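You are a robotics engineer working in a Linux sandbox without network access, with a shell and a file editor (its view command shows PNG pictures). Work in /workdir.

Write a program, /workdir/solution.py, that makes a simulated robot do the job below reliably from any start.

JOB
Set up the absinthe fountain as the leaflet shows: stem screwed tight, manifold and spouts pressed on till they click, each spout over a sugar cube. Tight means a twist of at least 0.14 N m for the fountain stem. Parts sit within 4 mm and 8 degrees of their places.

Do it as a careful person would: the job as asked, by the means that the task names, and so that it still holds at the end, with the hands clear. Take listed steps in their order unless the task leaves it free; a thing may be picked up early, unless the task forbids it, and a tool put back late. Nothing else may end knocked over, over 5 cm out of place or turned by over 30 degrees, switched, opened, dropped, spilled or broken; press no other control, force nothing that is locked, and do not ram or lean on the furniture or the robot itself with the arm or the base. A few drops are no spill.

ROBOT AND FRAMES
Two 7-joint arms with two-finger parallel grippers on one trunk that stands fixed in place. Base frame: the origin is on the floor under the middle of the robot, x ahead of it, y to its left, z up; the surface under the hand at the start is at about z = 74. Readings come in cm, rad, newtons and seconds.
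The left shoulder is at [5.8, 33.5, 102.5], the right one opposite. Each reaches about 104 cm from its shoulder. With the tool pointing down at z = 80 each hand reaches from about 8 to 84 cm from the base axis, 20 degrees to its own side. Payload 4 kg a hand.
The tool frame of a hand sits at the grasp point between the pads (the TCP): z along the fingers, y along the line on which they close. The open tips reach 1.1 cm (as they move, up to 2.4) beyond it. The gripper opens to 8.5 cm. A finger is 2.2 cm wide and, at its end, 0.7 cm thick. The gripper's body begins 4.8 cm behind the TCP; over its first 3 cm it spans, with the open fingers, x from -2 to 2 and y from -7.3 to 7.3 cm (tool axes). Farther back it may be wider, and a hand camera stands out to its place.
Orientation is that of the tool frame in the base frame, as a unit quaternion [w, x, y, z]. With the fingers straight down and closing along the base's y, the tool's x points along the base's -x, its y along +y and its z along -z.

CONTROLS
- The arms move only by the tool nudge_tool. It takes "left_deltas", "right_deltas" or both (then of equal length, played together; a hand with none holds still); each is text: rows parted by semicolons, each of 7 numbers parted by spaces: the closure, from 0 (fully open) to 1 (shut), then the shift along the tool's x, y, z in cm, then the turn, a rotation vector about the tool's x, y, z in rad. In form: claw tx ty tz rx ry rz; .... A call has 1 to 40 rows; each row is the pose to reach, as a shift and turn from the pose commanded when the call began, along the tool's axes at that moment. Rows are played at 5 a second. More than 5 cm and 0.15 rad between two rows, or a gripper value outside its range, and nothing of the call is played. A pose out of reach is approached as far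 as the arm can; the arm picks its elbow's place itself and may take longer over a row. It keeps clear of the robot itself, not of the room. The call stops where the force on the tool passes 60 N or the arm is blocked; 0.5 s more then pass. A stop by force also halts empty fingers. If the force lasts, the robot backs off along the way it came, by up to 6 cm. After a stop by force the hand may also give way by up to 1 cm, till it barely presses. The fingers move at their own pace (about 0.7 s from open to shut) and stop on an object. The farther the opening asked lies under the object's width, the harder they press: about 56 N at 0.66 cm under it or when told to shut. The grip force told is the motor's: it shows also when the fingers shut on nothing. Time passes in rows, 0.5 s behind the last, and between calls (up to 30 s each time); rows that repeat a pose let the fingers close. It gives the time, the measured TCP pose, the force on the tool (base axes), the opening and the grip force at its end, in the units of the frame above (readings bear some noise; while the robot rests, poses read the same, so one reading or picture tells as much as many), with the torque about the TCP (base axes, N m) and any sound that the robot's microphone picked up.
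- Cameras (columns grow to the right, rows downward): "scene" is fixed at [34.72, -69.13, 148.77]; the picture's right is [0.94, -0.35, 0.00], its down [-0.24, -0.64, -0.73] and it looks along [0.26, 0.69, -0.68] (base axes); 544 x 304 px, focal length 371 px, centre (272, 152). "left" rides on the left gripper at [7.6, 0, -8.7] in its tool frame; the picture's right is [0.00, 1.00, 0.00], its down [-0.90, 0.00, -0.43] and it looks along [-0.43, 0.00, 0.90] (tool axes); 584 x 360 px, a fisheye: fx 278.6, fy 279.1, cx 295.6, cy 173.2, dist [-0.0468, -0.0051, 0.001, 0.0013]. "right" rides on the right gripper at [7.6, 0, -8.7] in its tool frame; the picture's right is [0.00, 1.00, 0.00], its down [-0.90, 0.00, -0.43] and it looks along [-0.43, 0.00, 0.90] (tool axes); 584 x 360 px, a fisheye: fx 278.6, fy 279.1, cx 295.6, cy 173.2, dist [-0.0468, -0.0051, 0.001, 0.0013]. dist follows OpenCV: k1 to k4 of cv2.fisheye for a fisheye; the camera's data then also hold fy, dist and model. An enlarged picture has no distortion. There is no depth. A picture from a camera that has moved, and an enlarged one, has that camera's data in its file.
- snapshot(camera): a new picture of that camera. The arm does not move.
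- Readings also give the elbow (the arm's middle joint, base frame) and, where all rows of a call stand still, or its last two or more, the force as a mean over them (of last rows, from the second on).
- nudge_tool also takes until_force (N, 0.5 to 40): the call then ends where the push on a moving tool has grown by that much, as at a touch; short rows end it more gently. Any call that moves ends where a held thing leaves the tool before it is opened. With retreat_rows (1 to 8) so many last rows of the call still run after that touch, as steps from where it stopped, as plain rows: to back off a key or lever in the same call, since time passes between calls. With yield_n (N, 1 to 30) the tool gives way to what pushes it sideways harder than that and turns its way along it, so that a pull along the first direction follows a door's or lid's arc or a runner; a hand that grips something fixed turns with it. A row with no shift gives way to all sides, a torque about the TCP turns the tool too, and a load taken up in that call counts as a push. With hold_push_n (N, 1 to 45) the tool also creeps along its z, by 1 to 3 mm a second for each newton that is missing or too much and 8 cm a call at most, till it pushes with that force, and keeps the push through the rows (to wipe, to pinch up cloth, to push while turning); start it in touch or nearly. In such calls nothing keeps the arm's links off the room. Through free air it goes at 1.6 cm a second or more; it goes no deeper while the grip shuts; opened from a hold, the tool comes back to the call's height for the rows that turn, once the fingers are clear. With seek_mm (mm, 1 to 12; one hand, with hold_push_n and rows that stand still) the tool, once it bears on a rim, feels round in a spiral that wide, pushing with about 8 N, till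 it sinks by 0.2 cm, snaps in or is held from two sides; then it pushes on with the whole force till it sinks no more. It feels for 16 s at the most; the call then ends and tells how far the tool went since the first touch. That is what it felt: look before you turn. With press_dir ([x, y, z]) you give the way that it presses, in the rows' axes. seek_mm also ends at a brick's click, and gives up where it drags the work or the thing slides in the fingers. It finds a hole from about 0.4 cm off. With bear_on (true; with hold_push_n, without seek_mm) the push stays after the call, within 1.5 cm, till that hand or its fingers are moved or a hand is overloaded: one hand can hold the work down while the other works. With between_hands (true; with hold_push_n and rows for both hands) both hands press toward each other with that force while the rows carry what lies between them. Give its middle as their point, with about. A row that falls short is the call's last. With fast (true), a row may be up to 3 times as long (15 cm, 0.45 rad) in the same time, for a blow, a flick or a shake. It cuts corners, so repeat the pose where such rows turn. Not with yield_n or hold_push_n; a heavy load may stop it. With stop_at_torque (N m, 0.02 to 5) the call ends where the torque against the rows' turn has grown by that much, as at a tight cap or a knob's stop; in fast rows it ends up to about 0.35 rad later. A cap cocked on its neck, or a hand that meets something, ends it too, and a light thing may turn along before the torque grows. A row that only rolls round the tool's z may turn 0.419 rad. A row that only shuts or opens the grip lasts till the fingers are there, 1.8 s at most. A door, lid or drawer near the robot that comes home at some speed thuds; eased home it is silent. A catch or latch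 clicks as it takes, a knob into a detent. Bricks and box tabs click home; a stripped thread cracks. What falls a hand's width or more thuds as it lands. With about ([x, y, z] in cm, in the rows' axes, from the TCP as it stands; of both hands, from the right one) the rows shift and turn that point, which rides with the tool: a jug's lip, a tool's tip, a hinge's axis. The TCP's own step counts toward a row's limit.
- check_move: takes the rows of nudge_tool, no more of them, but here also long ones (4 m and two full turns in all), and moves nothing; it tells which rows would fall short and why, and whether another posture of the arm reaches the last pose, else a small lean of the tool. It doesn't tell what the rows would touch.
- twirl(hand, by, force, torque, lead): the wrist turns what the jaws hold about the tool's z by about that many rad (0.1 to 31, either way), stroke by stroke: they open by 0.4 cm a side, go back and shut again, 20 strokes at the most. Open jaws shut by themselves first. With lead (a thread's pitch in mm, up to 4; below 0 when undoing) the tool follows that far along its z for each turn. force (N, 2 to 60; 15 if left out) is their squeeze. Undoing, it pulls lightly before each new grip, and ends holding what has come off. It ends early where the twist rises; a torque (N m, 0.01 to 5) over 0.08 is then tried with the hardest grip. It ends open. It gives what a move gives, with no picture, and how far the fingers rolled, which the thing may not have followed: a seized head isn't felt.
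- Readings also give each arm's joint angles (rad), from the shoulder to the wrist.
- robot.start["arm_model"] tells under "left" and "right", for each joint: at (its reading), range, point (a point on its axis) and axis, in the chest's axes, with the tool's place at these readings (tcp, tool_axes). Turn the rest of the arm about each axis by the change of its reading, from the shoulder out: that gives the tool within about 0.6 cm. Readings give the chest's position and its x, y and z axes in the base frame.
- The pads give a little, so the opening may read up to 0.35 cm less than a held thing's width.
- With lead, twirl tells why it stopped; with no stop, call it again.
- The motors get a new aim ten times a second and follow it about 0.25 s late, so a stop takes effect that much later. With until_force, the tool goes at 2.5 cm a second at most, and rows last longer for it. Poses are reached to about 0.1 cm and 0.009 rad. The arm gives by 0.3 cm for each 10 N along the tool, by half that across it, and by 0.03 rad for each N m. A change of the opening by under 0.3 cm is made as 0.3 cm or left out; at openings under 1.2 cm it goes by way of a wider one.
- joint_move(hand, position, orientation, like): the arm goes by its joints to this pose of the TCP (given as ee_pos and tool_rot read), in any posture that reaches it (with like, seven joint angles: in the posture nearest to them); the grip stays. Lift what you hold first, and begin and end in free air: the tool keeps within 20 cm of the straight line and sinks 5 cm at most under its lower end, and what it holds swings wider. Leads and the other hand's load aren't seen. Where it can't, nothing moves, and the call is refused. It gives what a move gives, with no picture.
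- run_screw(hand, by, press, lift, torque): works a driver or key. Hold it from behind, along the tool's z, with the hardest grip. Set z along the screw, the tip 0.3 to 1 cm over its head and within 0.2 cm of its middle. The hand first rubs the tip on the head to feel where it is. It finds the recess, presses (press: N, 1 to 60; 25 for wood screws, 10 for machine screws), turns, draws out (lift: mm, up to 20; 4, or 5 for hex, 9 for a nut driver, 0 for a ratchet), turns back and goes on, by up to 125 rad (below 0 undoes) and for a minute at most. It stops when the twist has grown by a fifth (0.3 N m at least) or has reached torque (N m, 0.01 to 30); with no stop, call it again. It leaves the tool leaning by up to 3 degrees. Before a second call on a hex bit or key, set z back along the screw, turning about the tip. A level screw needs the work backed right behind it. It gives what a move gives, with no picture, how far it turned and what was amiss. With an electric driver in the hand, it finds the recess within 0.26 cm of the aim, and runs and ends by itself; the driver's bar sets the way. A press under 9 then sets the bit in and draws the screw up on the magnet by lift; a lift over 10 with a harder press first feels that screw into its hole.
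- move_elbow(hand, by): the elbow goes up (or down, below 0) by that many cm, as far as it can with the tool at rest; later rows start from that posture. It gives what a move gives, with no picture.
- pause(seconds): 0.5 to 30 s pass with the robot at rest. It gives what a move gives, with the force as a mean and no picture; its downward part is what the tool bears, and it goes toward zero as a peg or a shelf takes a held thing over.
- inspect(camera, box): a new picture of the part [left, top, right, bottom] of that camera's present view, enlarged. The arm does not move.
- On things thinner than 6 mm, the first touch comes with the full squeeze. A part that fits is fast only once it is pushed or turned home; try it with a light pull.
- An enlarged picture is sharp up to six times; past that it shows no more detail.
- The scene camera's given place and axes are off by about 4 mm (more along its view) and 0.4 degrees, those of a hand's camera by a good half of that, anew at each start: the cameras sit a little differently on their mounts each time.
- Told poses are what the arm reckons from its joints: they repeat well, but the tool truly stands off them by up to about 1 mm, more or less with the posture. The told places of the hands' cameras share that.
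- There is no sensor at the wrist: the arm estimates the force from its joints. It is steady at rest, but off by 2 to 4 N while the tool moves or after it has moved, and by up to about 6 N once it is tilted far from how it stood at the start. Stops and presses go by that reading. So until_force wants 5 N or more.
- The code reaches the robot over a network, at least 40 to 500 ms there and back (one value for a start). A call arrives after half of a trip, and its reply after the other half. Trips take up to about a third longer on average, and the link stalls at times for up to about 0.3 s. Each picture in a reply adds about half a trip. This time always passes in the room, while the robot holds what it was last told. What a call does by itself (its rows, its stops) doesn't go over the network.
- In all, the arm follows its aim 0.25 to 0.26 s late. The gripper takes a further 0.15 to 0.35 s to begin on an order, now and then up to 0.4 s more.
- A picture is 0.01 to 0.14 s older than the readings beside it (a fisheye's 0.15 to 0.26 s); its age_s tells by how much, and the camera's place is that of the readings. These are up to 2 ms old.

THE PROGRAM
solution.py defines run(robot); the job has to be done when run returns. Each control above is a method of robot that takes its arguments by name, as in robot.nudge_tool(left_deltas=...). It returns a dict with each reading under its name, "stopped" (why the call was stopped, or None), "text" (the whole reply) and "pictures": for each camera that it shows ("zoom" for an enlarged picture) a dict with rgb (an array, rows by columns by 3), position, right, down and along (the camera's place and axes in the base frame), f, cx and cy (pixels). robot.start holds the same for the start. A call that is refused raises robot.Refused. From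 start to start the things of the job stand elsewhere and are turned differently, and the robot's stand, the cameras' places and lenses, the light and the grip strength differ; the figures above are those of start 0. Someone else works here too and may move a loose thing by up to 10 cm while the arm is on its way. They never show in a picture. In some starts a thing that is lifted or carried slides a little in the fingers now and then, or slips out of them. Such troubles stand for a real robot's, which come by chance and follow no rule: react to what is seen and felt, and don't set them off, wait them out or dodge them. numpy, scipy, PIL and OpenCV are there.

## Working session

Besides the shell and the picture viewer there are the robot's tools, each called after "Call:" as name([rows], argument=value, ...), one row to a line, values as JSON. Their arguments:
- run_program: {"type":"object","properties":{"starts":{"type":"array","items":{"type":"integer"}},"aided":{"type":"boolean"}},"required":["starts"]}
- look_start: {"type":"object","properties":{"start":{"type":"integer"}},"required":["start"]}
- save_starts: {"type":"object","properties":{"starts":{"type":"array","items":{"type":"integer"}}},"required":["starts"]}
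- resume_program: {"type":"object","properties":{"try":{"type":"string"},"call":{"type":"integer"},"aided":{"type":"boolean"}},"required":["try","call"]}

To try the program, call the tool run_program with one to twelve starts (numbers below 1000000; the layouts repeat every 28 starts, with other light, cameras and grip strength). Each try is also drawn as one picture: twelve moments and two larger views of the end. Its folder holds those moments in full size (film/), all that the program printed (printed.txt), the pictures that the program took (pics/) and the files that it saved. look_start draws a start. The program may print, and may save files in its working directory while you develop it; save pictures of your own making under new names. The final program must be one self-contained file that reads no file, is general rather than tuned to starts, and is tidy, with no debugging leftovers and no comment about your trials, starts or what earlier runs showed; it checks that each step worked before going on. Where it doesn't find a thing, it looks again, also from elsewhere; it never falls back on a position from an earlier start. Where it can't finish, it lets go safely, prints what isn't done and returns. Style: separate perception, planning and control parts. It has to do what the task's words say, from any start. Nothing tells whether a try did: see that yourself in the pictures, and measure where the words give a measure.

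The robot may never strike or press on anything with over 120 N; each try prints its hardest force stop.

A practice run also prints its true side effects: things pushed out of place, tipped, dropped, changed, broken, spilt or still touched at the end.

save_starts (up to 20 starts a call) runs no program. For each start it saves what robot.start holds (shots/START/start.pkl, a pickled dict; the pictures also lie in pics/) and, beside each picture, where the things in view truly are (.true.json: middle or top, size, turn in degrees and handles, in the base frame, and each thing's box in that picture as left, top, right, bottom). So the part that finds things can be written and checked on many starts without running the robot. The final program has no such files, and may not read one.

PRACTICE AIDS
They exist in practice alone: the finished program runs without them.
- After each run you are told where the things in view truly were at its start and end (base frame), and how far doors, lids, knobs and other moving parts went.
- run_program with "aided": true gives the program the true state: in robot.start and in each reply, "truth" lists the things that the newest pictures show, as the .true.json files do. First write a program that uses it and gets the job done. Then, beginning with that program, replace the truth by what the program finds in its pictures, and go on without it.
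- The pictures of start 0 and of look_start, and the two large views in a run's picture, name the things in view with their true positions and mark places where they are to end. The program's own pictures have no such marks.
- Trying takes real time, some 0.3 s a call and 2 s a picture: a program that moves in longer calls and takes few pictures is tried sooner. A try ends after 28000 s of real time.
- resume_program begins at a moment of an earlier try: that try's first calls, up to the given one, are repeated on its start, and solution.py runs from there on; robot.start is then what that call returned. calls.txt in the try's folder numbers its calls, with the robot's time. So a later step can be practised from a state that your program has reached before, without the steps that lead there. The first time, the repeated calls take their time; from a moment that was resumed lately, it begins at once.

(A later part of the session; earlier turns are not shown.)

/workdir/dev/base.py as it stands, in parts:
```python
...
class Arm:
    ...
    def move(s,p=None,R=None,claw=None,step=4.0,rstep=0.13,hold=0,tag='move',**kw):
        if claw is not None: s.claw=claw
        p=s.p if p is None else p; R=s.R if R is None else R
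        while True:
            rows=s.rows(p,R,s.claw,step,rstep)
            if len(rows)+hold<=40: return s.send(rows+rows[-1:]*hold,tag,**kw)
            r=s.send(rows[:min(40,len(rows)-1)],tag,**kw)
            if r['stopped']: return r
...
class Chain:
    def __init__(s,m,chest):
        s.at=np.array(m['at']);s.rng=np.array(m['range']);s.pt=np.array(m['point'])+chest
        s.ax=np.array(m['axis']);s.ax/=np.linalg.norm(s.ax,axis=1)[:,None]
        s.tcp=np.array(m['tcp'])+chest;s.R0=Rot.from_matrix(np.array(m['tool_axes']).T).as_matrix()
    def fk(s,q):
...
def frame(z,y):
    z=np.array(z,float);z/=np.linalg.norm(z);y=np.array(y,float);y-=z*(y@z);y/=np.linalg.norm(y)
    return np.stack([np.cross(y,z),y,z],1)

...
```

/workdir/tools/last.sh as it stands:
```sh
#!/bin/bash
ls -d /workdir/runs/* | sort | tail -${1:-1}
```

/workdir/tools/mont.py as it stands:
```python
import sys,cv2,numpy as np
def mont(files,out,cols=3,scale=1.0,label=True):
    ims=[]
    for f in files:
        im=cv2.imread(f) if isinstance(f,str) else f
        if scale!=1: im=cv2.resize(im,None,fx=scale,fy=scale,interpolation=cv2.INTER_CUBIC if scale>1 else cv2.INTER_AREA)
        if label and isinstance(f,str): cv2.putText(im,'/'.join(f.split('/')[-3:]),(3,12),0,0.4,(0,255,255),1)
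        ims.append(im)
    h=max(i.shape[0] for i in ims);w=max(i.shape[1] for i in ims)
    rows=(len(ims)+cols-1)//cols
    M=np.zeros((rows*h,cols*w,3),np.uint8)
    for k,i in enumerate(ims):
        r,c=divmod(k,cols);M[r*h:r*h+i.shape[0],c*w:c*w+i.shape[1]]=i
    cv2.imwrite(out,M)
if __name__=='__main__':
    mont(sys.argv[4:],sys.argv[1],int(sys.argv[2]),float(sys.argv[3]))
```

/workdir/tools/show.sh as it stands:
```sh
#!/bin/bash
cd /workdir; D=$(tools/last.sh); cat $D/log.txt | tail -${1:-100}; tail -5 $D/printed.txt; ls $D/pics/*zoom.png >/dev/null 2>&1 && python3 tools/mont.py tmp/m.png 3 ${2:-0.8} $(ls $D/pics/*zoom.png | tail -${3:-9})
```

View /workdir/tmp/m.png

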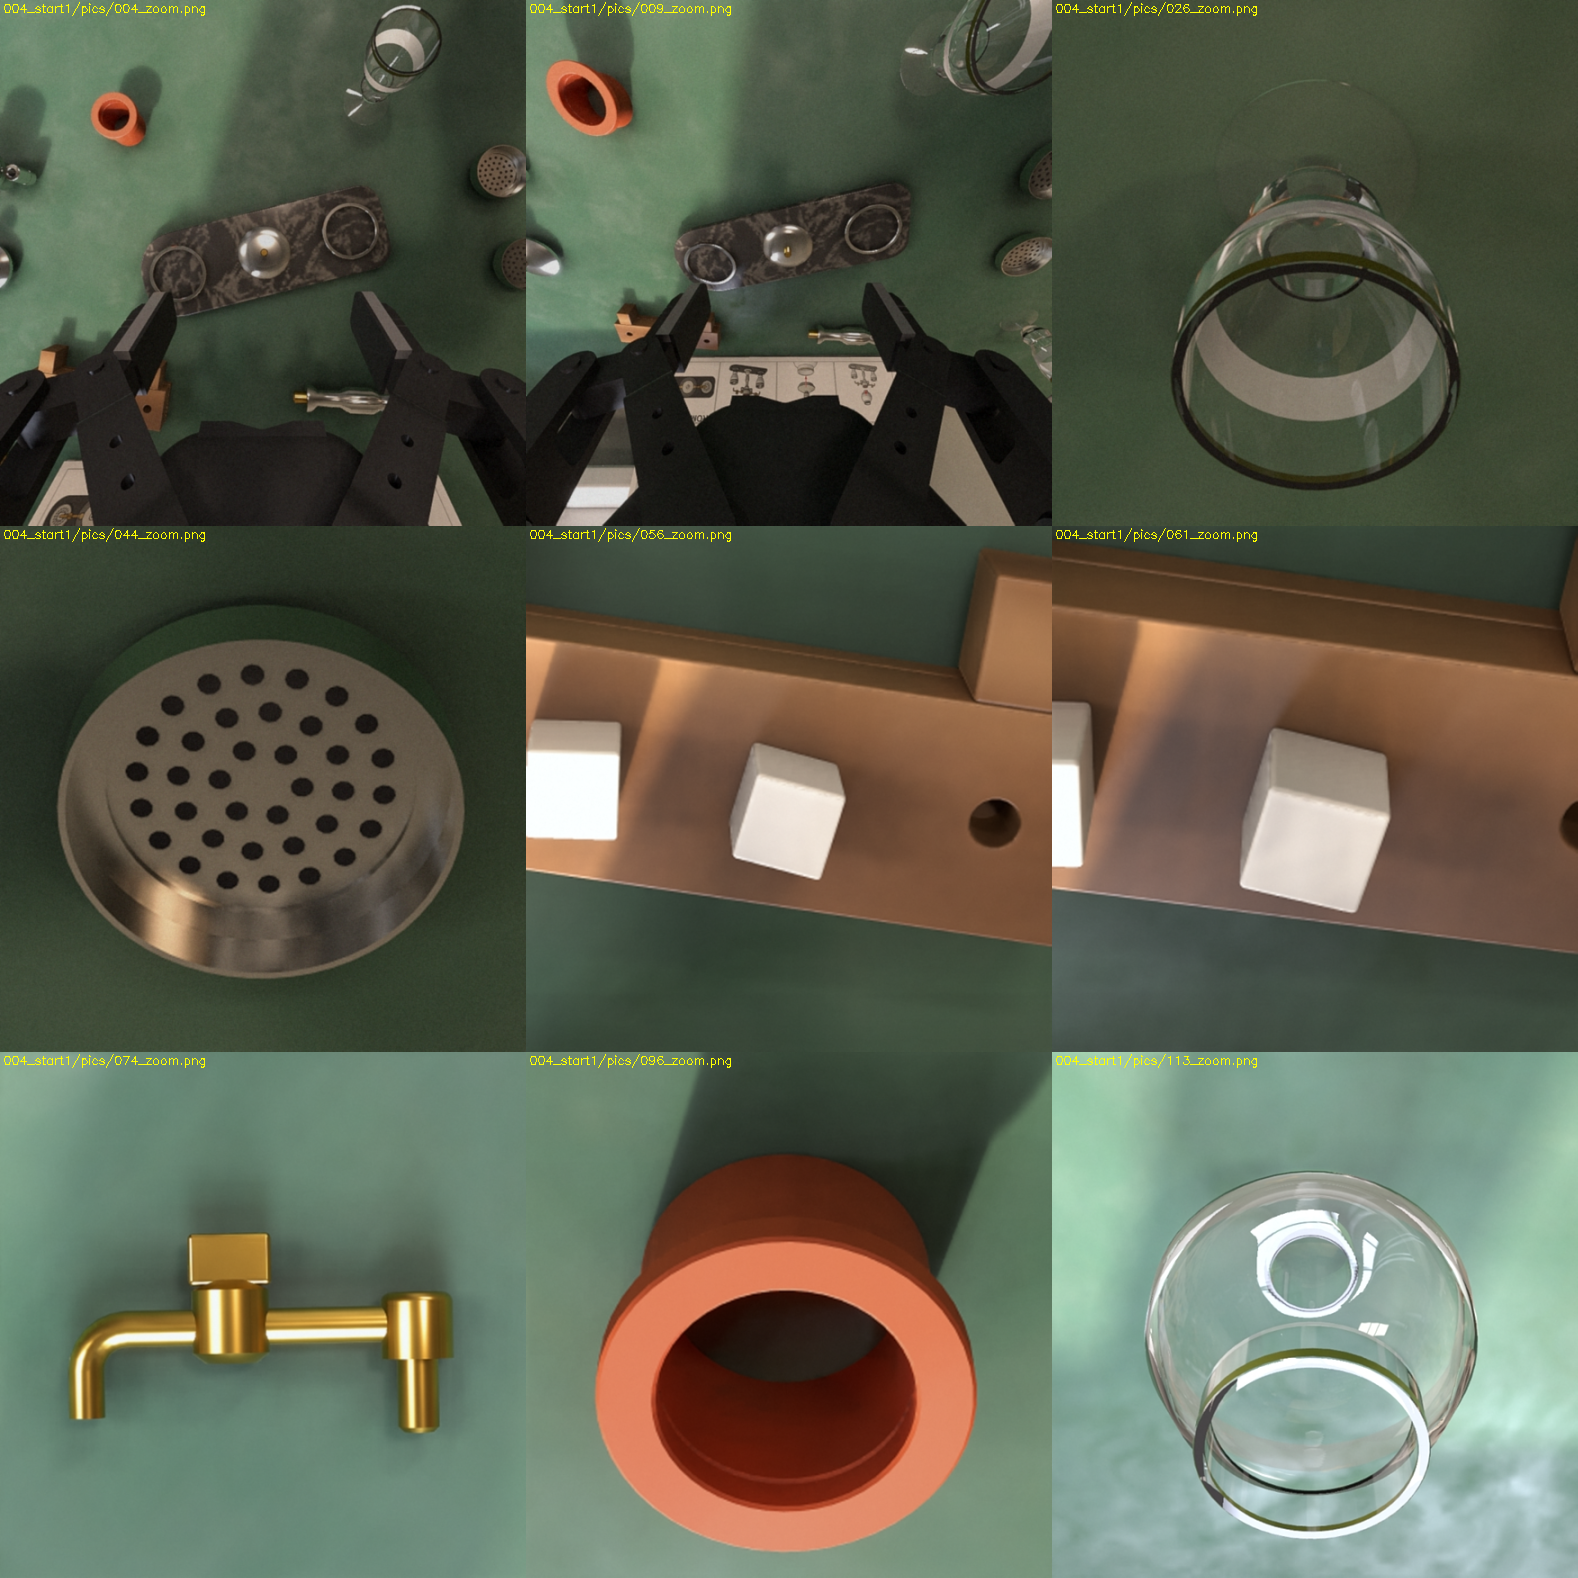

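View /workdir/tmp/m2.png

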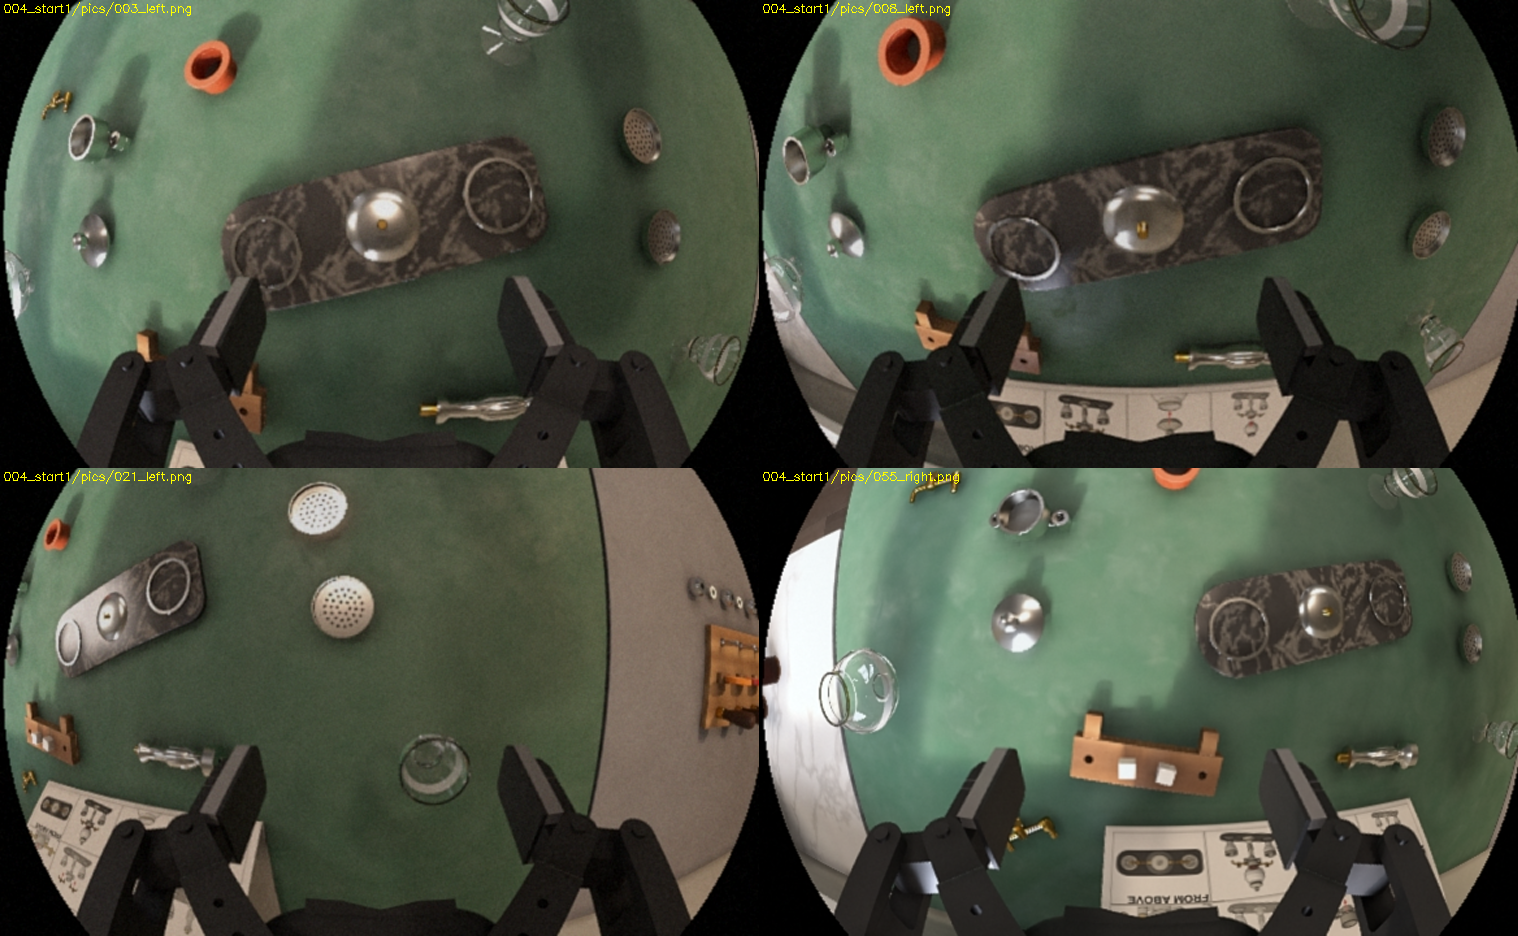

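```bash
mkdir -p /workdir/src && cd /workdir && cat > src/00_head.py <<'E'
"""Sets up the absinthe fountain in the order of its leaflet.

The file has five parts: the shapes of the things, perception (edge models
fitted to the hand cameras' pictures), planning (kinematics, clearance, grasps),
control (the hands) and the job itself.  Lengths are in cm, angles in rad,
forces in N; a pose is a 4 x 4 matrix in the robot's base frame.
"""
import itertools
from dataclasses import dataclass, field

import cv2
import numpy as np
from scipy import ndimage, optimize
from scipy.spatial import cKDTree
from scipy.spatial.transform import Rotation

TABLE = 74.0


class Trouble(Exception):
    """A step did not go as it should; the message says how."""


# ----------------------------------------------------------------- geometry

def shift(x=0.0, y=0.0, z=0.0):
    pose = np.eye(4)
    pose[:3, 3] = x, y, z
    return pose


def turn(x=0.0, y=0.0, z=0.0):
    """The pose of a rotation vector."""
    pose = np.eye(4)
    pose[:3, :3] = cv2.Rodrigues(np.array([x, y, z], float))[0]
    return pose


def inverse(pose):
    return np.linalg.inv(pose)


def apply(pose, points):
    return np.asarray(points, float) @ pose[:3, :3].T + pose[:3, 3]


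def lifted(pose, height):
    return shift(z=height) @ pose


def rotation_vector(pose):
    return Rotation.from_matrix(pose[:3, :3]).as_rotvec()


def yaw_of(pose):
    return np.arctan2(pose[1, 0], pose[0, 0])


def tilt_of(pose):
    return np.arccos(np.clip(pose[2, 2], -1, 1))


def distance(a, b):
    return np.linalg.norm(a[:3, 3] - b[:3, 3])


def unit(vectors):
    return vectors / (np.linalg.norm(vectors, axis=-1, keepdims=True) + 1e-12)


def around(count):
    return np.arange(count) * 2 * np.pi / count


DOWN = turn(y=np.pi)


E
cat > src/30_plan.py <<'E'
# ----------------------------------------------------------------- planning

CAMERA_MOUNT = np.array([[0.0, -0.9021, -0.4315, 7.6],
                         [1.0, 0.0, 0.0, 0.0],
                         [0.0, -0.4315, 0.9021, -8.7],
                         [0.0, 0.0, 0.0, 1.0]])
FULL_GAP = 8.5


def tip_reach(gap):
    """How far the fingertips stand beyond the TCP at an opening."""
    return np.interp(gap, [0, 2, 4, 6, 7.5, FULL_GAP], [2.45, 2.46, 2.28, 1.93, 1.5, 1.13])


def hand_balls(gap):
    """Balls (x, y, z, radius) in the tool frame that cover the hand."""
    tip, half = tip_reach(gap), gap / 2
    finger = [(x, half + 0.35, tip - back, 0.5) for x in (-0.7, 0, 0.7) for back in (0.4, 1.2)]
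    finger += [(0, half + 0.7, tip - 2.4, 1.2), (0, half + 1.2, tip - 4.2, 1.6),
               (0, half / 2 + 3.0, -4.6, 1.7), (0, 5.2, -6.8, 2.2)]
    body = [(0, 0, -8.4, 3.8), (7.6, 0, -10.2, 3.0), (4.5, 0, -12.5, 3.0), (-5.5, 0, -17.0, 3.8)]
    body += [(0, 0, -back, 5.0) for back in (13, 19, 25, 31)]
    return np.array(finger + [(x, -y, z, r) for x, y, z, r in finger] + body)


class Kinematics:
    """An arm as shoulder, elbow and wrist, solved with the elbow up."""

    def __init__(self, model, chest):
        points, axes = np.array(model['point']), np.array(model['axis'])
        corners = np.array([points[1], points[3], points[5], model['tcp']])
        links = np.diff(corners, axis=0)
        self.shoulder = np.array(chest) + [points[0, 0], points[0, 1], points[1, 2]]
        self.lengths = np.linalg.norm(links, axis=1)
        self.signs = np.ones(7)
        self.signs[0] = np.sign(axes[0, 2])
        self.signs[2::2] = np.sign(np.sum(axes[2::2] * links, axis=1))
        self.limits = np.array(model['range']) + [0.12, -0.12]
        self.flange = np.eye(4)
        self.flange[:3, :3] = self.forward(model['at'])[0][:3, :3].T @ np.array(model['tool_axes']).T

    def forward(self, joints):
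        """The tool's pose and the places of shoulder, elbow and wrist."""
        q = self.signs * joints
        pose, places = shift(*self.shoulder), []
        for k, length in enumerate(self.lengths):
            places.append(pose[:3, 3])
            pose = pose @ turn(z=q[2 * k]) @ turn(y=q[2 * k + 1]) @ shift(z=length)
        return pose @ turn(z=q[6]) @ self.flange, np.array(places)

    def span(self, bend):
        upper, fore, _ = self.lengths
        return np.sqrt(upper ** 2 + fore ** 2 + 2 * upper * fore * np.cos(bend))

    def wrist(self, pose):
        return pose[:3, 3] - self.lengths[2] * pose[:3, 2] - self.shoulder

    def solve(self, pose):
        """The joint angles for a tool pose, or None where it is out of reach."""
        upper, fore, _ = self.lengths
        wrist = self.wrist(pose)
        cosine = (wrist @ wrist - upper ** 2 - fore ** 2) / (2 * upper * fore)
        if abs(cosine) >= 1:
            return None
        bend, swing = np.arccos(cosine), np.arctan2(wrist[1], wrist[0])
        lean = np.arctan2(np.hypot(*wrist[:2]), wrist[2]) - np.arctan2(fore * np.sin(bend), upper + fore * cosine)
        rest = (turn(z=swing) @ turn(y=lean + bend)).T @ pose @ self.flange.T
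        for flip in (1, -1):
            joints = self.signs * [swing, lean, 0, bend, np.arctan2(flip * rest[1, 2], flip * rest[0, 2]),
                                   flip * np.arccos(np.clip(rest[2, 2], -1, 1)),
                                   np.arctan2(flip * rest[2, 1], -flip * rest[2, 0])]
            if abs(joints[4]) < 2.0 and np.all((joints > self.limits[:, 0]) & (joints < self.limits[:, 1])):
                return joints
        return None

    def raised(self, joints, height):
        """The posture with the tool higher up, drawn in as far as the reach asks."""
        pose = lifted(self.forward(joints)[0], height)
        wrist = self.wrist(pose)
        room = np.sqrt(max(self.span(0.4) ** 2 - wrist[2] ** 2, 1.0))
        pose[:2, 3] -= wrist[:2] * max(0.0, 1 - room / np.hypot(*wrist[:2]))
        higher = self.solve(pose)
        return higher if higher is not None and np.abs(higher - joints).max() < 1.5 else None

    def balls(self, joints, gap, load=None):
        """Balls in the base frame that cover arm, hand and load (points in the tool frame)."""
        pose, (shoulder, elbow, wrist) = self.forward(joints)
        balls = hand_balls(gap)
        if load is not None:
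            balls = np.vstack([balls, np.c_[load, np.full(len(load), 0.3)]])
        links = np.vstack([np.linspace(shoulder, elbow, 6), np.linspace(elbow, wrist, 5)])
        return np.vstack([np.c_[apply(pose, balls[:, :3]), balls[:, 3]], np.c_[links, np.full(len(links), 5.5)]])


class Space:
    """What a hand has to keep clear of: things, the other arm and the table."""

    def __init__(self, things, balls=None):
        self.tree = cKDTree(np.vstack([[[0, 0, 0]]] + [thing.surface() for thing in things]))
        self.balls = balls

    def gaps(self, balls):
        """The room round each ball, the table left aside."""
        room = self.tree.query(balls[:, :3], distance_upper_bound=15)[0].clip(max=15) - balls[:, 3]
        if self.balls is not None:
            apart = np.linalg.norm(balls[:, None, :3] - self.balls[:, :3], axis=2) - self.balls[:, 3]
            room = np.minimum(room, apart.min(axis=1) - balls[:, 3])
        return room

    def clearance(self, balls):
        return min(self.gaps(balls).min(), (balls[:, 2] - balls[:, 3]).min() - TABLE)

    def hides(self, eye, point, spare):
        """Whether a thing stands in the line of sight, up to `spare` before its end."""
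        ray = np.linspace(eye, point - unit(point - eye) * spare, 25)
        return self.gaps(np.c_[ray, np.zeros(len(ray))]).min() < 1.5


def plan_route(arm, start, goal, space, gap, load):
    """The postures to pass on the way to `goal`, each reached by a straight joint move."""
    def room(joints):
        return space.clearance(arm.balls(joints, gap, load))

    ends = [(arm.forward(q)[0][:3, 3], room(q)) for q in (start, goal)]

    def passable(a, b):
        path = np.linspace(a, b, 4 + int(np.abs((b - a) * [4, 4, 2, 3, 1.5, 2, 1]).sum() * 5))
        places = np.array([arm.forward(q)[0][:3, 3] for q in path])
        if places[:, 2].min() < min(places[0, 2], places[-1, 2]) - 3.0:
            return False
        if np.linalg.norm(places - np.linspace(places[0], places[-1], len(path)), axis=1).max() > 14:
            return False
        return all(room(q) >= min([3.0] + [free - 0.3 + 0.2 * np.linalg.norm(place - end) for end, free in ends])
                   for q, place in zip(path, places))

    if passable(start, goal):
        return [goal]
    for height in (4, 8, 14, 22, 30):
        for shares in ((0.5,), (0, 1), (0, 0.5, 1), (0, 0.25, 0.5, 0.75, 1)):
            stops = [arm.raised(start + share * (goal - start), height) for share in shares]
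            route = [start] + [stop for stop in stops if stop is not None] + [goal]
            if all(passable(a, b) for a, b in zip(route, route[1:])):
                return route[1:]
    return None


E
cat > src/40_control.py <<'E'
# ------------------------------------------------------------------ control

class Hand:
    """One arm with its gripper and its camera."""

    def __init__(self, robot, side, readings):
        self.robot, self.side, self.readings = robot, side, readings
        self.arm = Kinematics(robot.start['arm_model'][side], robot.start['chest position'])
        self.outward = np.sign(self.arm.shoulder[1])
        self.aim = self.pose
        self.claw = float(np.clip(1 - self.gap / FULL_GAP, 0, 1))
        self.mount_error = np.eye(4)
        self.held = None
        self.hold = None

    def read(self, name):
        return np.array(self.readings[f'{self.side}_{name}'], float)

    @property
    def pose(self):
        w, x, y, z = self.read('tool_rot')
        pose = shift(*self.read('ee_pos'))
        pose[:3, :3] = Rotation.from_quat([x, y, z, w]).as_matrix()
        return pose

    @property
    def gap(self):
        return float(self.read('finger_gap'))

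    @property
    def joints(self):
        return self.read('joint angles')

    @property
    def force(self):
        return self.read('contact_force')

    def load(self):
        """Points of the held thing in the tool frame."""
        return None if self.held is None else apply(self.hold, self.held.kind.surface[::5])

    def balls(self):
        return self.arm.balls(self.joints, self.gap, self.load())

    def call(self, control, **arguments):
        try:
            reply = getattr(self.robot, control)(**arguments)
        except self.robot.Refused as refusal:
            raise Trouble(f'{control} was refused: {refusal}') from None
        self.readings.update(reply)
        if self.held is not None:
            self.held.pose = self.pose @ self.hold
        return reply

    def play(self, poses, **options):
        """Plays tool poses as rows, and keeps track of the commanded pose."""
        steps = [inverse(self.aim) @ pose for pose in poses]
        rows = [[self.claw, *step[:3, 3], *rotation_vector(step)] for step in steps]
        text = '; '.join(' '.join(f'{value:.4f}' for value in row) for row in rows)
        reply = self.call('nudge_tool', **{f'{self.side}_deltas': text}, **options)
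        followed = not reply['stopped'] and 'hold_push_n' not in options and distance(self.pose, poses[-1]) < 2.0
        self.aim = poses[-1] if followed else self.pose
        return reply

    def line(self, target, step=2.5, **options):
        """Moves the tool straight to a pose."""
        way = inverse(self.aim) @ target
        spin = rotation_vector(way)
        count = int(min(40, 1 + max(np.linalg.norm(way[:3, 3]) / step, np.linalg.norm(spin) / 0.1)))
        return self.play([self.aim @ shift(*way[:3, 3] * share) @ turn(*spin * share)
                          for share in np.arange(1, count + 1) / count], **options)

    def grip(self, gap):
        self.claw = float(np.clip(1 - gap / FULL_GAP, 0, 1))
        return self.play([self.aim])

    def swing(self, joints, pose=None):
        """Moves by the joints to a posture."""
        pose = self.arm.forward(joints)[0] if pose is None else pose
        x, y, z, w = Rotation.from_matrix(pose[:3, :3]).as_quat().tolist()
        reply = self.call('joint_move', hand=self.side, position=pose[:3, 3].tolist(),
                          orientation=[w, x, y, z], like=joints.tolist())
        self.aim = self.pose if reply['stopped'] else pose
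        if reply['stopped']:
            raise Trouble(f'the {self.side} arm was stopped on its way: {reply["stopped"]}')

    def travel(self, target, space):
        """Goes to a tool pose by a way that is clear."""
        goal = self.arm.solve(target)
        route = None if goal is None else plan_route(self.arm, self.joints, goal, space, self.gap, self.load())
        if route is None:
            raise Trouble(f'the {self.side} arm finds no clear way')
        for stop in route[:-1]:
            self.swing(stop)
        self.swing(goal, target)


E
cat > dev/debug.py <<'E'

# ---- dev only: logging
import time as _time, pickle as _pickle
np.set_printoptions(precision=2,suppress=True,linewidth=200)
def LOG(*a):
    with open('log.txt','a') as f: print(*a,file=f)
_call=Hand.call
_N=[0]
def _logged(s,control,**kw):
    _N[0]+=1
    try: r=_call(s,control,**kw)
    except Trouble as e:
        LOG('#',_N[0],s.side[0],control,'TROUBLE',e);raise
    f=lambda v,n=2:' '.join(f'{x:.{n}f}' for x in v)
    if control in('snapshot','inspect'):
        LOG(f"#{_N[0]} {s.side[0]} {control}");return r
    extra=[l for l in r['text'].split('\n') if not l.startswith(('t:','left_','right_','chest','left joints','right joints'))]
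    extra=[l.replace("the force on the tool changed by as much as was asked; the commanded pose now lies on the row's line, as far along as the tool got","UNTIL")[:330] for l in extra]
    o=' '.join(f'{k}={v}' for k,v in kw.items() if k not in('hand','position','orientation','like') and 'deltas' not in k)
    LOG(f"#{_N[0]} {r.get('t')} {s.side[0]} {control[:5]} {o} p={f(s.pose[:3,3])} F={f(s.force,1)} g={s.gap}/{s.read('gripper_force')} {' | '.join(extra)}")
    return r
Hand.call=_logged
def TRUTH(hand,name,near=None,cams=('own','scene','left','right')):
    for cam in cams:
        ts=[t for t in hand.call('snapshot',camera=hand.side if cam=='own' else cam)['truth'] if t['name']==name]
        if near is not None: ts=[t for t in ts if np.linalg.norm(np.array(t['centre'][:2])-np.array(near[:2]))<5]
        if ts: LOG('   TRUTH',name,[(t['centre'],t['yaw'],t['tilt'],t['foot_top_z']) for t in ts]);return ts[0]
E
cat > tmp/t1.py <<'E'
import pickle,time
exec(open('src/00_head.py').read()+open('src/30_plan.py').read())
np.set_printoptions(precision=3,suppress=True)
s=pickle.load(open('shots/1/start.pkl','rb'))
for n in('left','right'):
    K=Kinematics(s['arm_model'][n],s['chest position']);print(K.shoulder,K.lengths,K.signs,K.flange)
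    T,P=K.forward(np.array(s[n+'_joint angles']));print(T[:3,3],s[n+'_ee_pos'],P[1],s[n+'_elbow'])
    t=time.time()
    for i in range(1000):
        T=shift(50,0,80)@turn(z=i)@DOWN@turn(y=0.3);q=K.solve(T)
    print(time.time()-t,q,np.abs(K.forward(q)[0]-T).max())
    pic=s['pictures'][n];C=np.eye(4);C[:3]=np.c_[pic['right'],pic['down'],pic['along'],pic['position']]
    w,x,y,z=s[n+'_tool_rot'];P=shift(*s[n+'_ee_pos']);P[:3,:3]=Rotation.from_quat([x,y,z,w]).as_matrix();print(inverse(P)@C, {k:v for k,v in pic.items() if k!='rgb'})
E
python3 tmp/t1.py
```

```text
[  6.01  32.98 102.47] [42.076 31.447 30.95 ] [-1.  1.  1.  1.  1.  1.  1.] [[-1. -0. -0.  0.]
 [ 0. -1.  0.  0.]
 [-0.  0.  1.  0.]
 [ 0.  0.  0.  1.]]
[ 50.451  22.649 103.168] [49.4, 22.72, 103.69] [ 24.833  40.13  139.415] [24.09, 40.69, 139.72]
0.060967445373535156 [ 0.559  0.999  0.     1.093 -0.156  1.313  2.669] 0.0028795390680259048
[[ 0.    -0.903 -0.43   7.643]
 [ 1.     0.    -0.    -0.013]
 [ 0.    -0.43   0.903 -8.715]
 [ 0.     0.     0.     1.   ]] {'position': array([ 41.74,  22.69, 112.39]), 'right': array([-0.   ,  1.   ,  0.002]), 'down': array([ 0.902, -0.001,  0.432]), 'along': array([ 0.432,  0.002, -0.902]), 'f': 278.6, 'cx': 295.6, 'cy': 173.2, 'fy': 279.1, 'dist': array([-0.047, -0.005,  0.001,  0.001]), 'model': 'fisheye', 'age_s': 0.201}
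[  6.01 -33.02 102.47] [42.082 31.438 30.95 ] [ 1.  1. -1.  1. -1.  1. -1.] [[-1. -0. -0.  0.]
 [ 0. -1. -0.  0.]
 [-0. -0.  1.  0.]
 [ 0.  0.  0.  1.]]
[ 44.105 -15.645 108.48 ] [43.21, -15.71, 108.76] [ 19.123 -34.508 142.429] [18.61, -35.1, 142.61]
0.061304569244384766 [ 0.553  0.994 -0.     1.105 -0.169  1.3    2.629] 0.0003621291936894977
[[-0.001 -0.903 -0.429  7.383]
 [ 1.    -0.001  0.001 -0.02 ]
 [-0.001 -0.429  0.903 -8.725]
 [ 0.     0.     0.     1.   ]] {'position': array([ 35.81, -15.73, 117.47]), 'right': array([0.001, 1.   , 0.001]), 'down': array([ 0.902, -0.001,  0.431]), 'along': array([ 0.431,  0.001, -0.902]), 'f': 278.6, 'cx': 295.6, 'cy': 173.2, 'fy': 279.1, 'dist': array([-0.047, -0.005,  0.001,  0.001]), 'model': 'fisheye', 'age_s': 0.232}
```

```bash
cd /workdir && python3 - <<'E'
s=open('src/30_plan.py').read()
s=s.replace("self.flange[:3, :3] = self.forward(model['at'])[0][:3, :3].T @ np.array(model['tool_axes']).T","self.flange[:3, :3] = np.round(self.forward(model['at'])[0][:3, :3].T @ np.array(model['tool_axes']).T)")
open('src/30_plan.py','w').write(s)
E
cat > dev/stub_parts.py <<'E'
class Thing:
    def __init__(s,pts): s.p=np.array(pts,float)
    def surface(s): return s.p
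E
cat > dev/q1.py <<'E'
def hands(robot):
    rd=dict(robot.start);return Hand(robot,'left',rd),Hand(robot,'right',rd)
def zoom(h,P,rad):
    C=h.pose@CAMERA_MOUNT;v=apply(inverse(C),P);th=np.arctan2(np.hypot(*v[:2]),v[2]);c=np.array([295.6,173.2])+278.6*th*unit(v[:2]);r=max(20,rad/np.linalg.norm(v)*280)
    return h.call('inspect',camera=h.side,box=[int(max(0,c[0]-r)),int(max(0,c[1]-r)),int(min(583,c[0]+r)),int(min(359,c[1]+r))])
def dn(x,y,z,yaw): return shift(x,y,z)@turn(z=yaw)@DOWN
def rel(h,dz): return lifted(h.aim,dz)
def pick(h,sp,x,y,ztip,w,yaw,sq,high):
    G=dn(x,y,ztip+tip_reach(w),yaw);h.grip(min(8.5,w+2.5));h.travel(lifted(G,11),sp);h.line(lifted(G,2));h.line(G,step=1);LOG('   want',G[:3,3]);h.grip(w-sq);h.line(dn(x,y,high,yaw));return G[2,3]
def seek(h,push=12,mm=4): return h.play([h.aim]*3,hold_push_n=push,seek_mm=mm)
def run(robot):
    L,R=hands(robot);bx,by=54.35,6.92
    sp=Space([Thing([[bx,by,z] for z in range(74,93)]+[[62,-43,85]])])
    R.grip(7);z=pick(R,sp,40,-8.8,76.55,4.8,-2,0.3,100)
    R.travel(dn(bx+0.25,by,101,-2),sp);R.line(dn(bx+0.25,by,z+18.3,-2));TRUTH(R,'rubber seal');zoom(R,R.pose[:3,3]-[0,0,2],5)
    R.line(dn(bx+0.25,by,z+15,-2),step=0.15,until_force=6);TRUTH(R,'rubber seal')
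    seek(R);TRUTH(R,'rubber seal')
    R.grip(6.5);R.line(rel(R,6));TRUTH(R,'rubber seal')
    R.grip(3.4);R.line(dn(bx,by,95.8,-2));R.line(dn(bx,by,93,-2),step=0.15,until_force=6);R.play([R.aim]*10,hold_push_n=25);R.line(rel(R,9));TRUTH(R,'rubber seal');zoom(R,[bx,by,92],5)
    z=pick(R,sp,62.1,-43.1,83.7,5.6,-2,0.3,100);TRUTH(R,'water globe')
    R.line(dn(58,-30,108,-2));R.travel(dn(bx,by+0.25,107,-2),sp);R.line(dn(bx,by+0.25,z+19,-2));TRUTH(R,'water globe');zoom(R,R.pose[:3,3]-[0,0,3],7)
    R.line(dn(bx,by+0.25,z+15,-2),step=0.15,until_force=6);TRUTH(R,'water globe')
    seek(R);TRUTH(R,'water globe')
    R.grip(7.5);R.line(rel(R,7));TRUTH(R,'water globe');zoom(R,[bx,by,98],7)
    sp=Space([Thing([[bx,by,z] for z in range(74,104)])])
    z=pick(R,sp,56,-24.5,76.3,1.8,-2,0.5,108)
    R.travel(dn(bx+0.2,by,108,-2),sp);zoom(R,R.pose[:3,3]-[0,0,3],5);R.line(dn(bx+0.2,by,z+25,-2),step=0.15,until_force=6);TRUTH(R,'fountain lid')
    seek(R);TRUTH(R,'fountain lid')
    R.grip(4);R.line(rel(R,6));TRUTH(R,'fountain lid');zoom(R,[bx,by,102],6)
    # side views of the right hand and of the fountain
    H=dn(42,-22,96,-np.pi/2-0.0);R.travel(H,sp)
    V=shift(42,8,103)@turn(z=-np.pi/2)@turn(y=-np.pi/2+0.446)@DOWN
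    L.grip(8.5)
    V=shift(33,0,103)@turn(z=-1.2)@turn(y=-1.0)@DOWN
    L.travel(V,sp)
    for yaw,gap in((-1.2,8.5),(-1.2,5.0),(-1.2,2.0),(-2.77,2.0)):
        R.grip(gap);R.travel(dn(42,-22,96,yaw),Space([]));zoom(L,[42,-22,104],14)
E
cat src/00_head.py dev/stub_parts.py src/30_plan.py src/40_control.py dev/debug.py dev/q1.py > solution.py
```

```text
(no output)
```

Call:
resume_program(try="013_start1", call=217, aided=true)

```text
start 1: the program crashed; ended at 739 s after 71 calls; force stops 1, the hardest at 78 N; side effects: none; picture: runs/017_start1/film.png
truly, at the start (base frame, cm): fountain base middle [54.4, 7.0, 75.5], turned -76.0 degrees; absinthe glass middle [68.9, 43.5, 78.4], turned -64.0 degrees; sugar grille middle [55.7, 35.8, 74.8], turned 144.0 degrees; sugar cube middle [70.8, -9.7, 76.8], turned -106.0 degrees; absinthe glass middle [37.0, 18.7, 78.4], turned -70.0 degrees; sugar grille middle [45.5, 33.2, 74.8], turned 100.0 degrees; sugar cube middle [70.2, -13.4, 76.8], turned -92.0 degrees; drip spout middle [38.1, -36.7, 74.7], turned -89.0 degrees; drip spout middle [79.6, -25.5, 74.7], turned -63.0 degrees; rubber seal middle [40.0, -8.8, 75.5], turned 74.0 degrees; water globe middle [62.1, -43.1, 79.5], turned 165.0 degrees; fountain lid middle [56.0, -24.5, 76.0], turned 48.0 degrees; fountain stem middle [70.6, 16.4, 75.6], turned -92.0 degrees; manifold middle [45.5, -23.3, 76.5], turned -95.0 degrees; spout block middle [69.3, -11.4, 75.0], turned -99.0 degrees
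truly, at the end (base frame, cm): fountain base middle [53.1, 6.1, 75.5], turned -72.0 degrees; absinthe glass middle [50.0, 15.4, 80.0], turned -59.0 degrees; sugar grille middle [50.9, 15.1, 84.4], turned 134.0 degrees; sugar cube middle [72.7, -8.7, 76.8], turned 140.0 degrees; absinthe glass middle [61.8, -4.8, 77.3], turned -110.0 degrees; sugar grille middle [66.3, -5.9, 76.8], turned 76.0 degrees; sugar cube middle [52.2, 14.9, 84.9], turned -85.0 degrees; drip spout middle [54.9, -0.2, 90.0], turned -74.0 degrees; drip spout middle [79.6, -25.5, 74.7], turned -63.0 degrees; rubber seal middle [41.4, -12.4, 76.2], turned 112.0 degrees; water globe middle [53.3, 6.2, 95.5], turned 147.0 degrees; fountain lid middle [54.0, -23.8, 76.0], turned 49.0 degrees; fountain stem middle [53.1, 6.1, 82.0], turned 83.0 degrees; manifold middle [53.1, 6.1, 89.3], turned -75.0 degrees; spout block middle [69.5, -11.4, 75.0], turned -100.0 degrees
Traceback (most recent call last):
  File "solution.py", line 385, in run
    L.travel(V,sp)
    ~~~~~~~~^^^^^^
  File "solution.py", line 318, in travel
    raise Trouble(f'the {self.side} arm finds no clear way')
<run_path>.Trouble: the left arm finds no clear way
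```

```bash
cd /workdir; tools/show.sh 120 0.8 12
```

```text
#1 564.5 r nudge  p=39.99 -35.01 104.95 F=-1.9 1.9 0.3 g=7.06/0.1 
#2 566.0 r nudge  p=39.99 -35.01 104.95 F=-1.6 2.1 0.1 g=7.37/0.1 
#3 569.9 r joint  p=40.00 -8.81 89.69 F=1.0 -0.9 0.7 g=7.37/0.1 
#4 571.5 r nudge  p=40.04 -8.79 80.73 F=0.7 0.7 1.1 g=7.37/0.0 
#5 573.1 r nudge  p=40.01 -8.84 78.69 F=1.2 0.2 0.6 g=7.37/0.1 
   want [40.   -8.8  78.69]
#6 574.8 r nudge  p=39.99 -8.85 78.72 F=1.4 0.2 0.8 g=4.56/0.5 
#7 578.4 r nudge  p=40.00 -8.83 99.95 F=0.6 0.6 0.7 g=4.56/0.0 
#8 582.1 r joint  p=54.66 6.94 100.92 F=-0.1 -0.6 1.3 g=4.56/0.0 
#9 583.4 r nudge  p=54.65 6.95 97.00 F=1.2 -1.1 2.2 g=4.56/0.0 
#10 r snapshot
   TRUTH rubber seal [([41.4, -12.4, 76.2], 112.0, 81, [73.3, 79.2])]
#11 r inspect
#12 590.2 r nudge until_force=6 p=54.65 6.91 94.09 F=0.4 0.0 3.0 g=4.56/0.4 stopped in row 22 (right hand): UNTIL
#13 r snapshot
   TRUTH rubber seal [([41.4, -12.4, 76.2], 112.0, 81, [73.3, 79.2])]
#14 608.2 r nudge hold_push_n=12 seek_mm=4 p=54.48 6.94 94.00 F=-0.8 -0.3 7.9 g=4.56/1.2 the right tool went since the first touch: [-0.2, -0.01, -0.06]
#15 r snapshot
   TRUTH rubber seal [([41.4, -12.4, 76.2], 112.0, 81, [73.3, 79.2])]
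#16 611.3 r nudge  p=54.50 6.88 94.08 F=-0.6 -0.8 -0.3 g=6.51/0.0 
#17 612.8 r nudge  p=54.38 6.79 99.37 F=1.1 0.2 0.9 g=6.51/0.1 
#18 r snapshot
   TRUTH rubber seal [([41.4, -12.4, 76.2], 112.0, 81, [73.3, 79.2])]
#19 615.1 r nudge  p=54.40 6.80 99.36 F=0.9 0.4 1.1 g=3.39/0.0 
#20 616.5 r nudge  p=54.27 6.74 95.19 F=0.1 -0.5 0.7 g=3.39/0.1 
#21 619.6 r nudge until_force=6 p=54.32 6.75 94.23 F=1.5 -0.4 2.9 g=3.39/0.2 stopped in row 11 (right hand): UNTIL
#22 622.5 r nudge hold_push_n=25 p=54.31 6.76 94.20 F=-1.5 -2.8 24.9 g=3.47/2.6 
#23 624.2 r nudge  p=54.32 6.77 101.45 F=0.1 0.6 0.5 g=3.39/0.0 
#24 r snapshot
   TRUTH rubber seal [([41.4, -12.4, 76.2], 112.0, 81, [73.3, 79.2])]
#25 r inspect
#26 627.4 r nudge  p=54.32 6.77 101.46 F=0.0 0.2 0.8 g=8.15/0.0 
#27 631.1 r joint  p=62.05 -43.14 96.64 F=-0.3 0.9 1.7 g=8.15/0.0 
#28 632.7 r nudge  p=62.08 -43.09 87.67 F=-0.2 -0.7 0.9 g=8.15/0.1 
#29 635.0 r nudge  p=62.10 -43.09 85.72 F=0.2 -0.9 1.7 g=8.15/0.0 
   want [ 62.1 -43.1  85.7]
#30 636.7 r nudge  p=62.11 -43.09 85.71 F=0.0 -0.5 1.7 g=5.54/20.3 
#31 638.8 r nudge  p=62.05 -43.09 100.05 F=0.5 0.6 -1.6 g=5.54/20.3 
#32 r snapshot
   TRUTH water globe [([62.1, -43.1, 93.8], 165.0, 0, [88.3, 99.3])]
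#33 641.6 r nudge  p=57.99 -29.97 108.07 F=0.4 -0.6 -2.5 g=5.54/21.6 
#34 644.6 r joint  p=54.37 7.23 107.04 F=-0.4 -1.5 0.3 g=5.54/20.6 
#35 645.9 r nudge  p=54.37 7.14 104.69 F=-0.2 -0.1 -0.9 g=5.54/20.1 
#36 r snapshot
   TRUTH water globe [([54.4, 7.2, 98.5], 165.0, 0, [93.0, 104.0])]
#37 r inspect
#38 652.8 r nudge until_force=6 p=54.37 7.16 101.77 F=-0.6 1.2 1.8 g=5.54/20.1 stopped in row 24 (right hand): UNTIL
#39 r snapshot
   TRUTH water globe [([54.4, 7.2, 95.5], 165.0, 0, [90.0, 101.1])]
#40 668.4 r nudge hold_push_n=12 seek_mm=4 p=54.52 6.90 101.80 F=-2.7 0.1 2.2 g=5.62/23.8 the right tool went since the first touch: [0.16, -0.27, 0.04] | stops so far: 1, the hardest at 78 N | stopped in row 3 (right hand): the force on the tool passed its limit at 78 N (the readings are from after the stop); the commanded pose is now the measured one
#41 r snapshot
   TRUTH water globe [([54.1, 6.4, 95.7], 162.0, 5, [89.7, 101.8])]
#42 670.5 r nudge  p=54.69 6.80 101.68 F=-0.4 1.9 1.5 g=7.57/0.0 stops so far: 1, the hardest at 78 N
#43 672.2 r nudge  p=54.62 6.82 108.63 F=0.5 -0.6 0.6 g=7.57/0.1 stops so far: 1, the hardest at 78 N
#44 r snapshot
   TRUTH water globe [([53.5, 6.2, 95.5], 151.0, 0, [90.0, 101.0])]
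#45 r inspect
#46 674.8 r nudge  p=54.63 6.81 108.70 F=1.1 0.6 1.5 g=4.37/0.0 stops so far: 1, the hardest at 78 N
#47 676.3 r joint  p=58.92 -0.17 108.17 F=0.0 -1.1 -1.0 g=4.37/0.0 stops so far: 1, the hardest at 78 N
#48 678.4 r joint  p=60.99 -7.96 103.28 F=0.5 -0.8 1.0 g=4.37/0.0 stops so far: 1, the hardest at 78 N
#49 680.5 r joint  p=59.92 -16.38 98.43 F=0.6 1.2 0.9 g=4.37/0.1 stops so far: 1, the hardest at 78 N
#50 682.4 r joint  p=55.97 -24.55 93.87 F=0.3 0.9 2.6 g=4.37/0.1 stops so far: 1, the hardest at 78 N
#51 683.8 r joint  p=56.00 -24.49 89.76 F=0.8 -0.3 1.4 g=4.37/0.0 stops so far: 1, the hardest at 78 N
#52 685.4 r nudge  p=55.99 -24.53 80.71 F=0.0 -0.3 0.4 g=4.37/0.0 stops so far: 1, the hardest at 78 N
#53 686.9 r nudge  p=56.05 -24.51 78.82 F=0.4 0.9 2.4 g=4.37/0.0 stops so far: 1, the hardest at 78 N
   want [ 56.   -24.5   78.76]
#54 689.1 r nudge  p=56.04 -24.51 78.82 F=-0.3 0.1 1.8 g=1.79/19.7 stops so far: 1, the hardest at 78 N
#55 691.1 r nudge  p=55.99 -24.51 92.99 F=1.6 -0.4 -0.1 g=1.33/0.0 stops so far: 1, the hardest at 78 N | stopped in row 6 (right hand): the held thing left the tool; the commanded pose is now the measured one
#56 693.3 r joint  p=55.97 -24.68 96.93 F=1.6 -0.6 0.1 g=1.33/0.1 stops so far: 1, the hardest at 78 N
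#57 695.2 r joint  p=59.52 -16.76 100.82 F=-0.9 -1.3 -0.3 g=1.33/0.0 stops so far: 1, the hardest at 78 N
#58 697.3 r joint  p=60.42 -8.32 104.77 F=0.0 -1.6 1.5 g=1.33/0.1 stops so far: 1, the hardest at 78 N
#59 699.2 r joint  p=58.45 -0.40 108.58 F=-1.4 -0.7 0.5 g=1.33/0.2 stops so far: 1, the hardest at 78 N
#60 701.0 r joint  p=54.52 6.92 107.95 F=-0.7 0.6 0.9 g=1.33/0.1 stops so far: 1, the hardest at 78 N
#61 r inspect
#62 708.2 r nudge until_force=6 p=54.55 6.90 103.74 F=-0.2 -0.3 0.9 g=1.33/0.1 stops so far: 1, the hardest at 78 N
#63 r snapshot
   TRUTH fountain lid [([54.0, -23.8, 76.0], 49.0, 0, [74.0, 78.1])]
#64 726.5 r nudge hold_push_n=12 seek_mm=4 p=54.71 6.65 103.50 F=-0.1 0.9 8.5 g=1.33/0.0 the right tool went since the first touch: [0.15, -0.28, -0.03] | stops so far: 1, the hardest at 78 N
#65 r snapshot
   TRUTH fountain lid [([54.0, -23.8, 76.0], 49.0, 0, [74.0, 78.1])]
#66 729.6 r nudge  p=54.67 6.64 103.54 F=1.0 -0.4 0.5 g=4.02/0.1 stops so far: 1, the hardest at 78 N
#67 731.3 r nudge  p=54.83 6.58 108.93 F=0.1 0.9 0.6 g=4.02/0.0 stops so far: 1, the hardest at 78 N
#68 r snapshot
   TRUTH fountain lid [([54.0, -23.8, 76.0], 49.0, 0, [74.0, 78.1])]
#69 r inspect
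#70 737.8 r joint  p=42.01 -21.98 95.99 F=1.2 0.1 1.7 g=4.02/0.1 stops so far: 1, the hardest at 78 N
#71 739.1 l nudge  p=45.04 40.01 104.98 F=1.0 -0.1 -0.8 g=8.5/0.1 stops so far: 1, the hardest at 78 N
    L.travel(V,sp)
    ~~~~~~~~^^^^^^
  File "solution.py", line 318, in travel
    raise Trouble(f'the {self.side} arm finds no clear way')
<run_path>.Trouble: the left arm finds no clear way
```

```bash
cd /workdir; ls runs/017_start1/pics | grep png | tr '\n' ' '; python3 tools/mont.py tmp/m.png 3 0.85 $(ls runs/017_start1/pics/*.png | grep -v 000_ | tail -15 | head -12)
```

```text
259_right.png 260_zoom.png 262_right.png 265_right.png 268_right.png 274_right.png 275_zoom.png 282_right.png 287_right.png 288_zoom.png 290_right.png 292_right.png 295_right.png 296_zoom.png 313_zoom.png 315_right.png 318_right.png 321_right.png 322_zoom.png 
```

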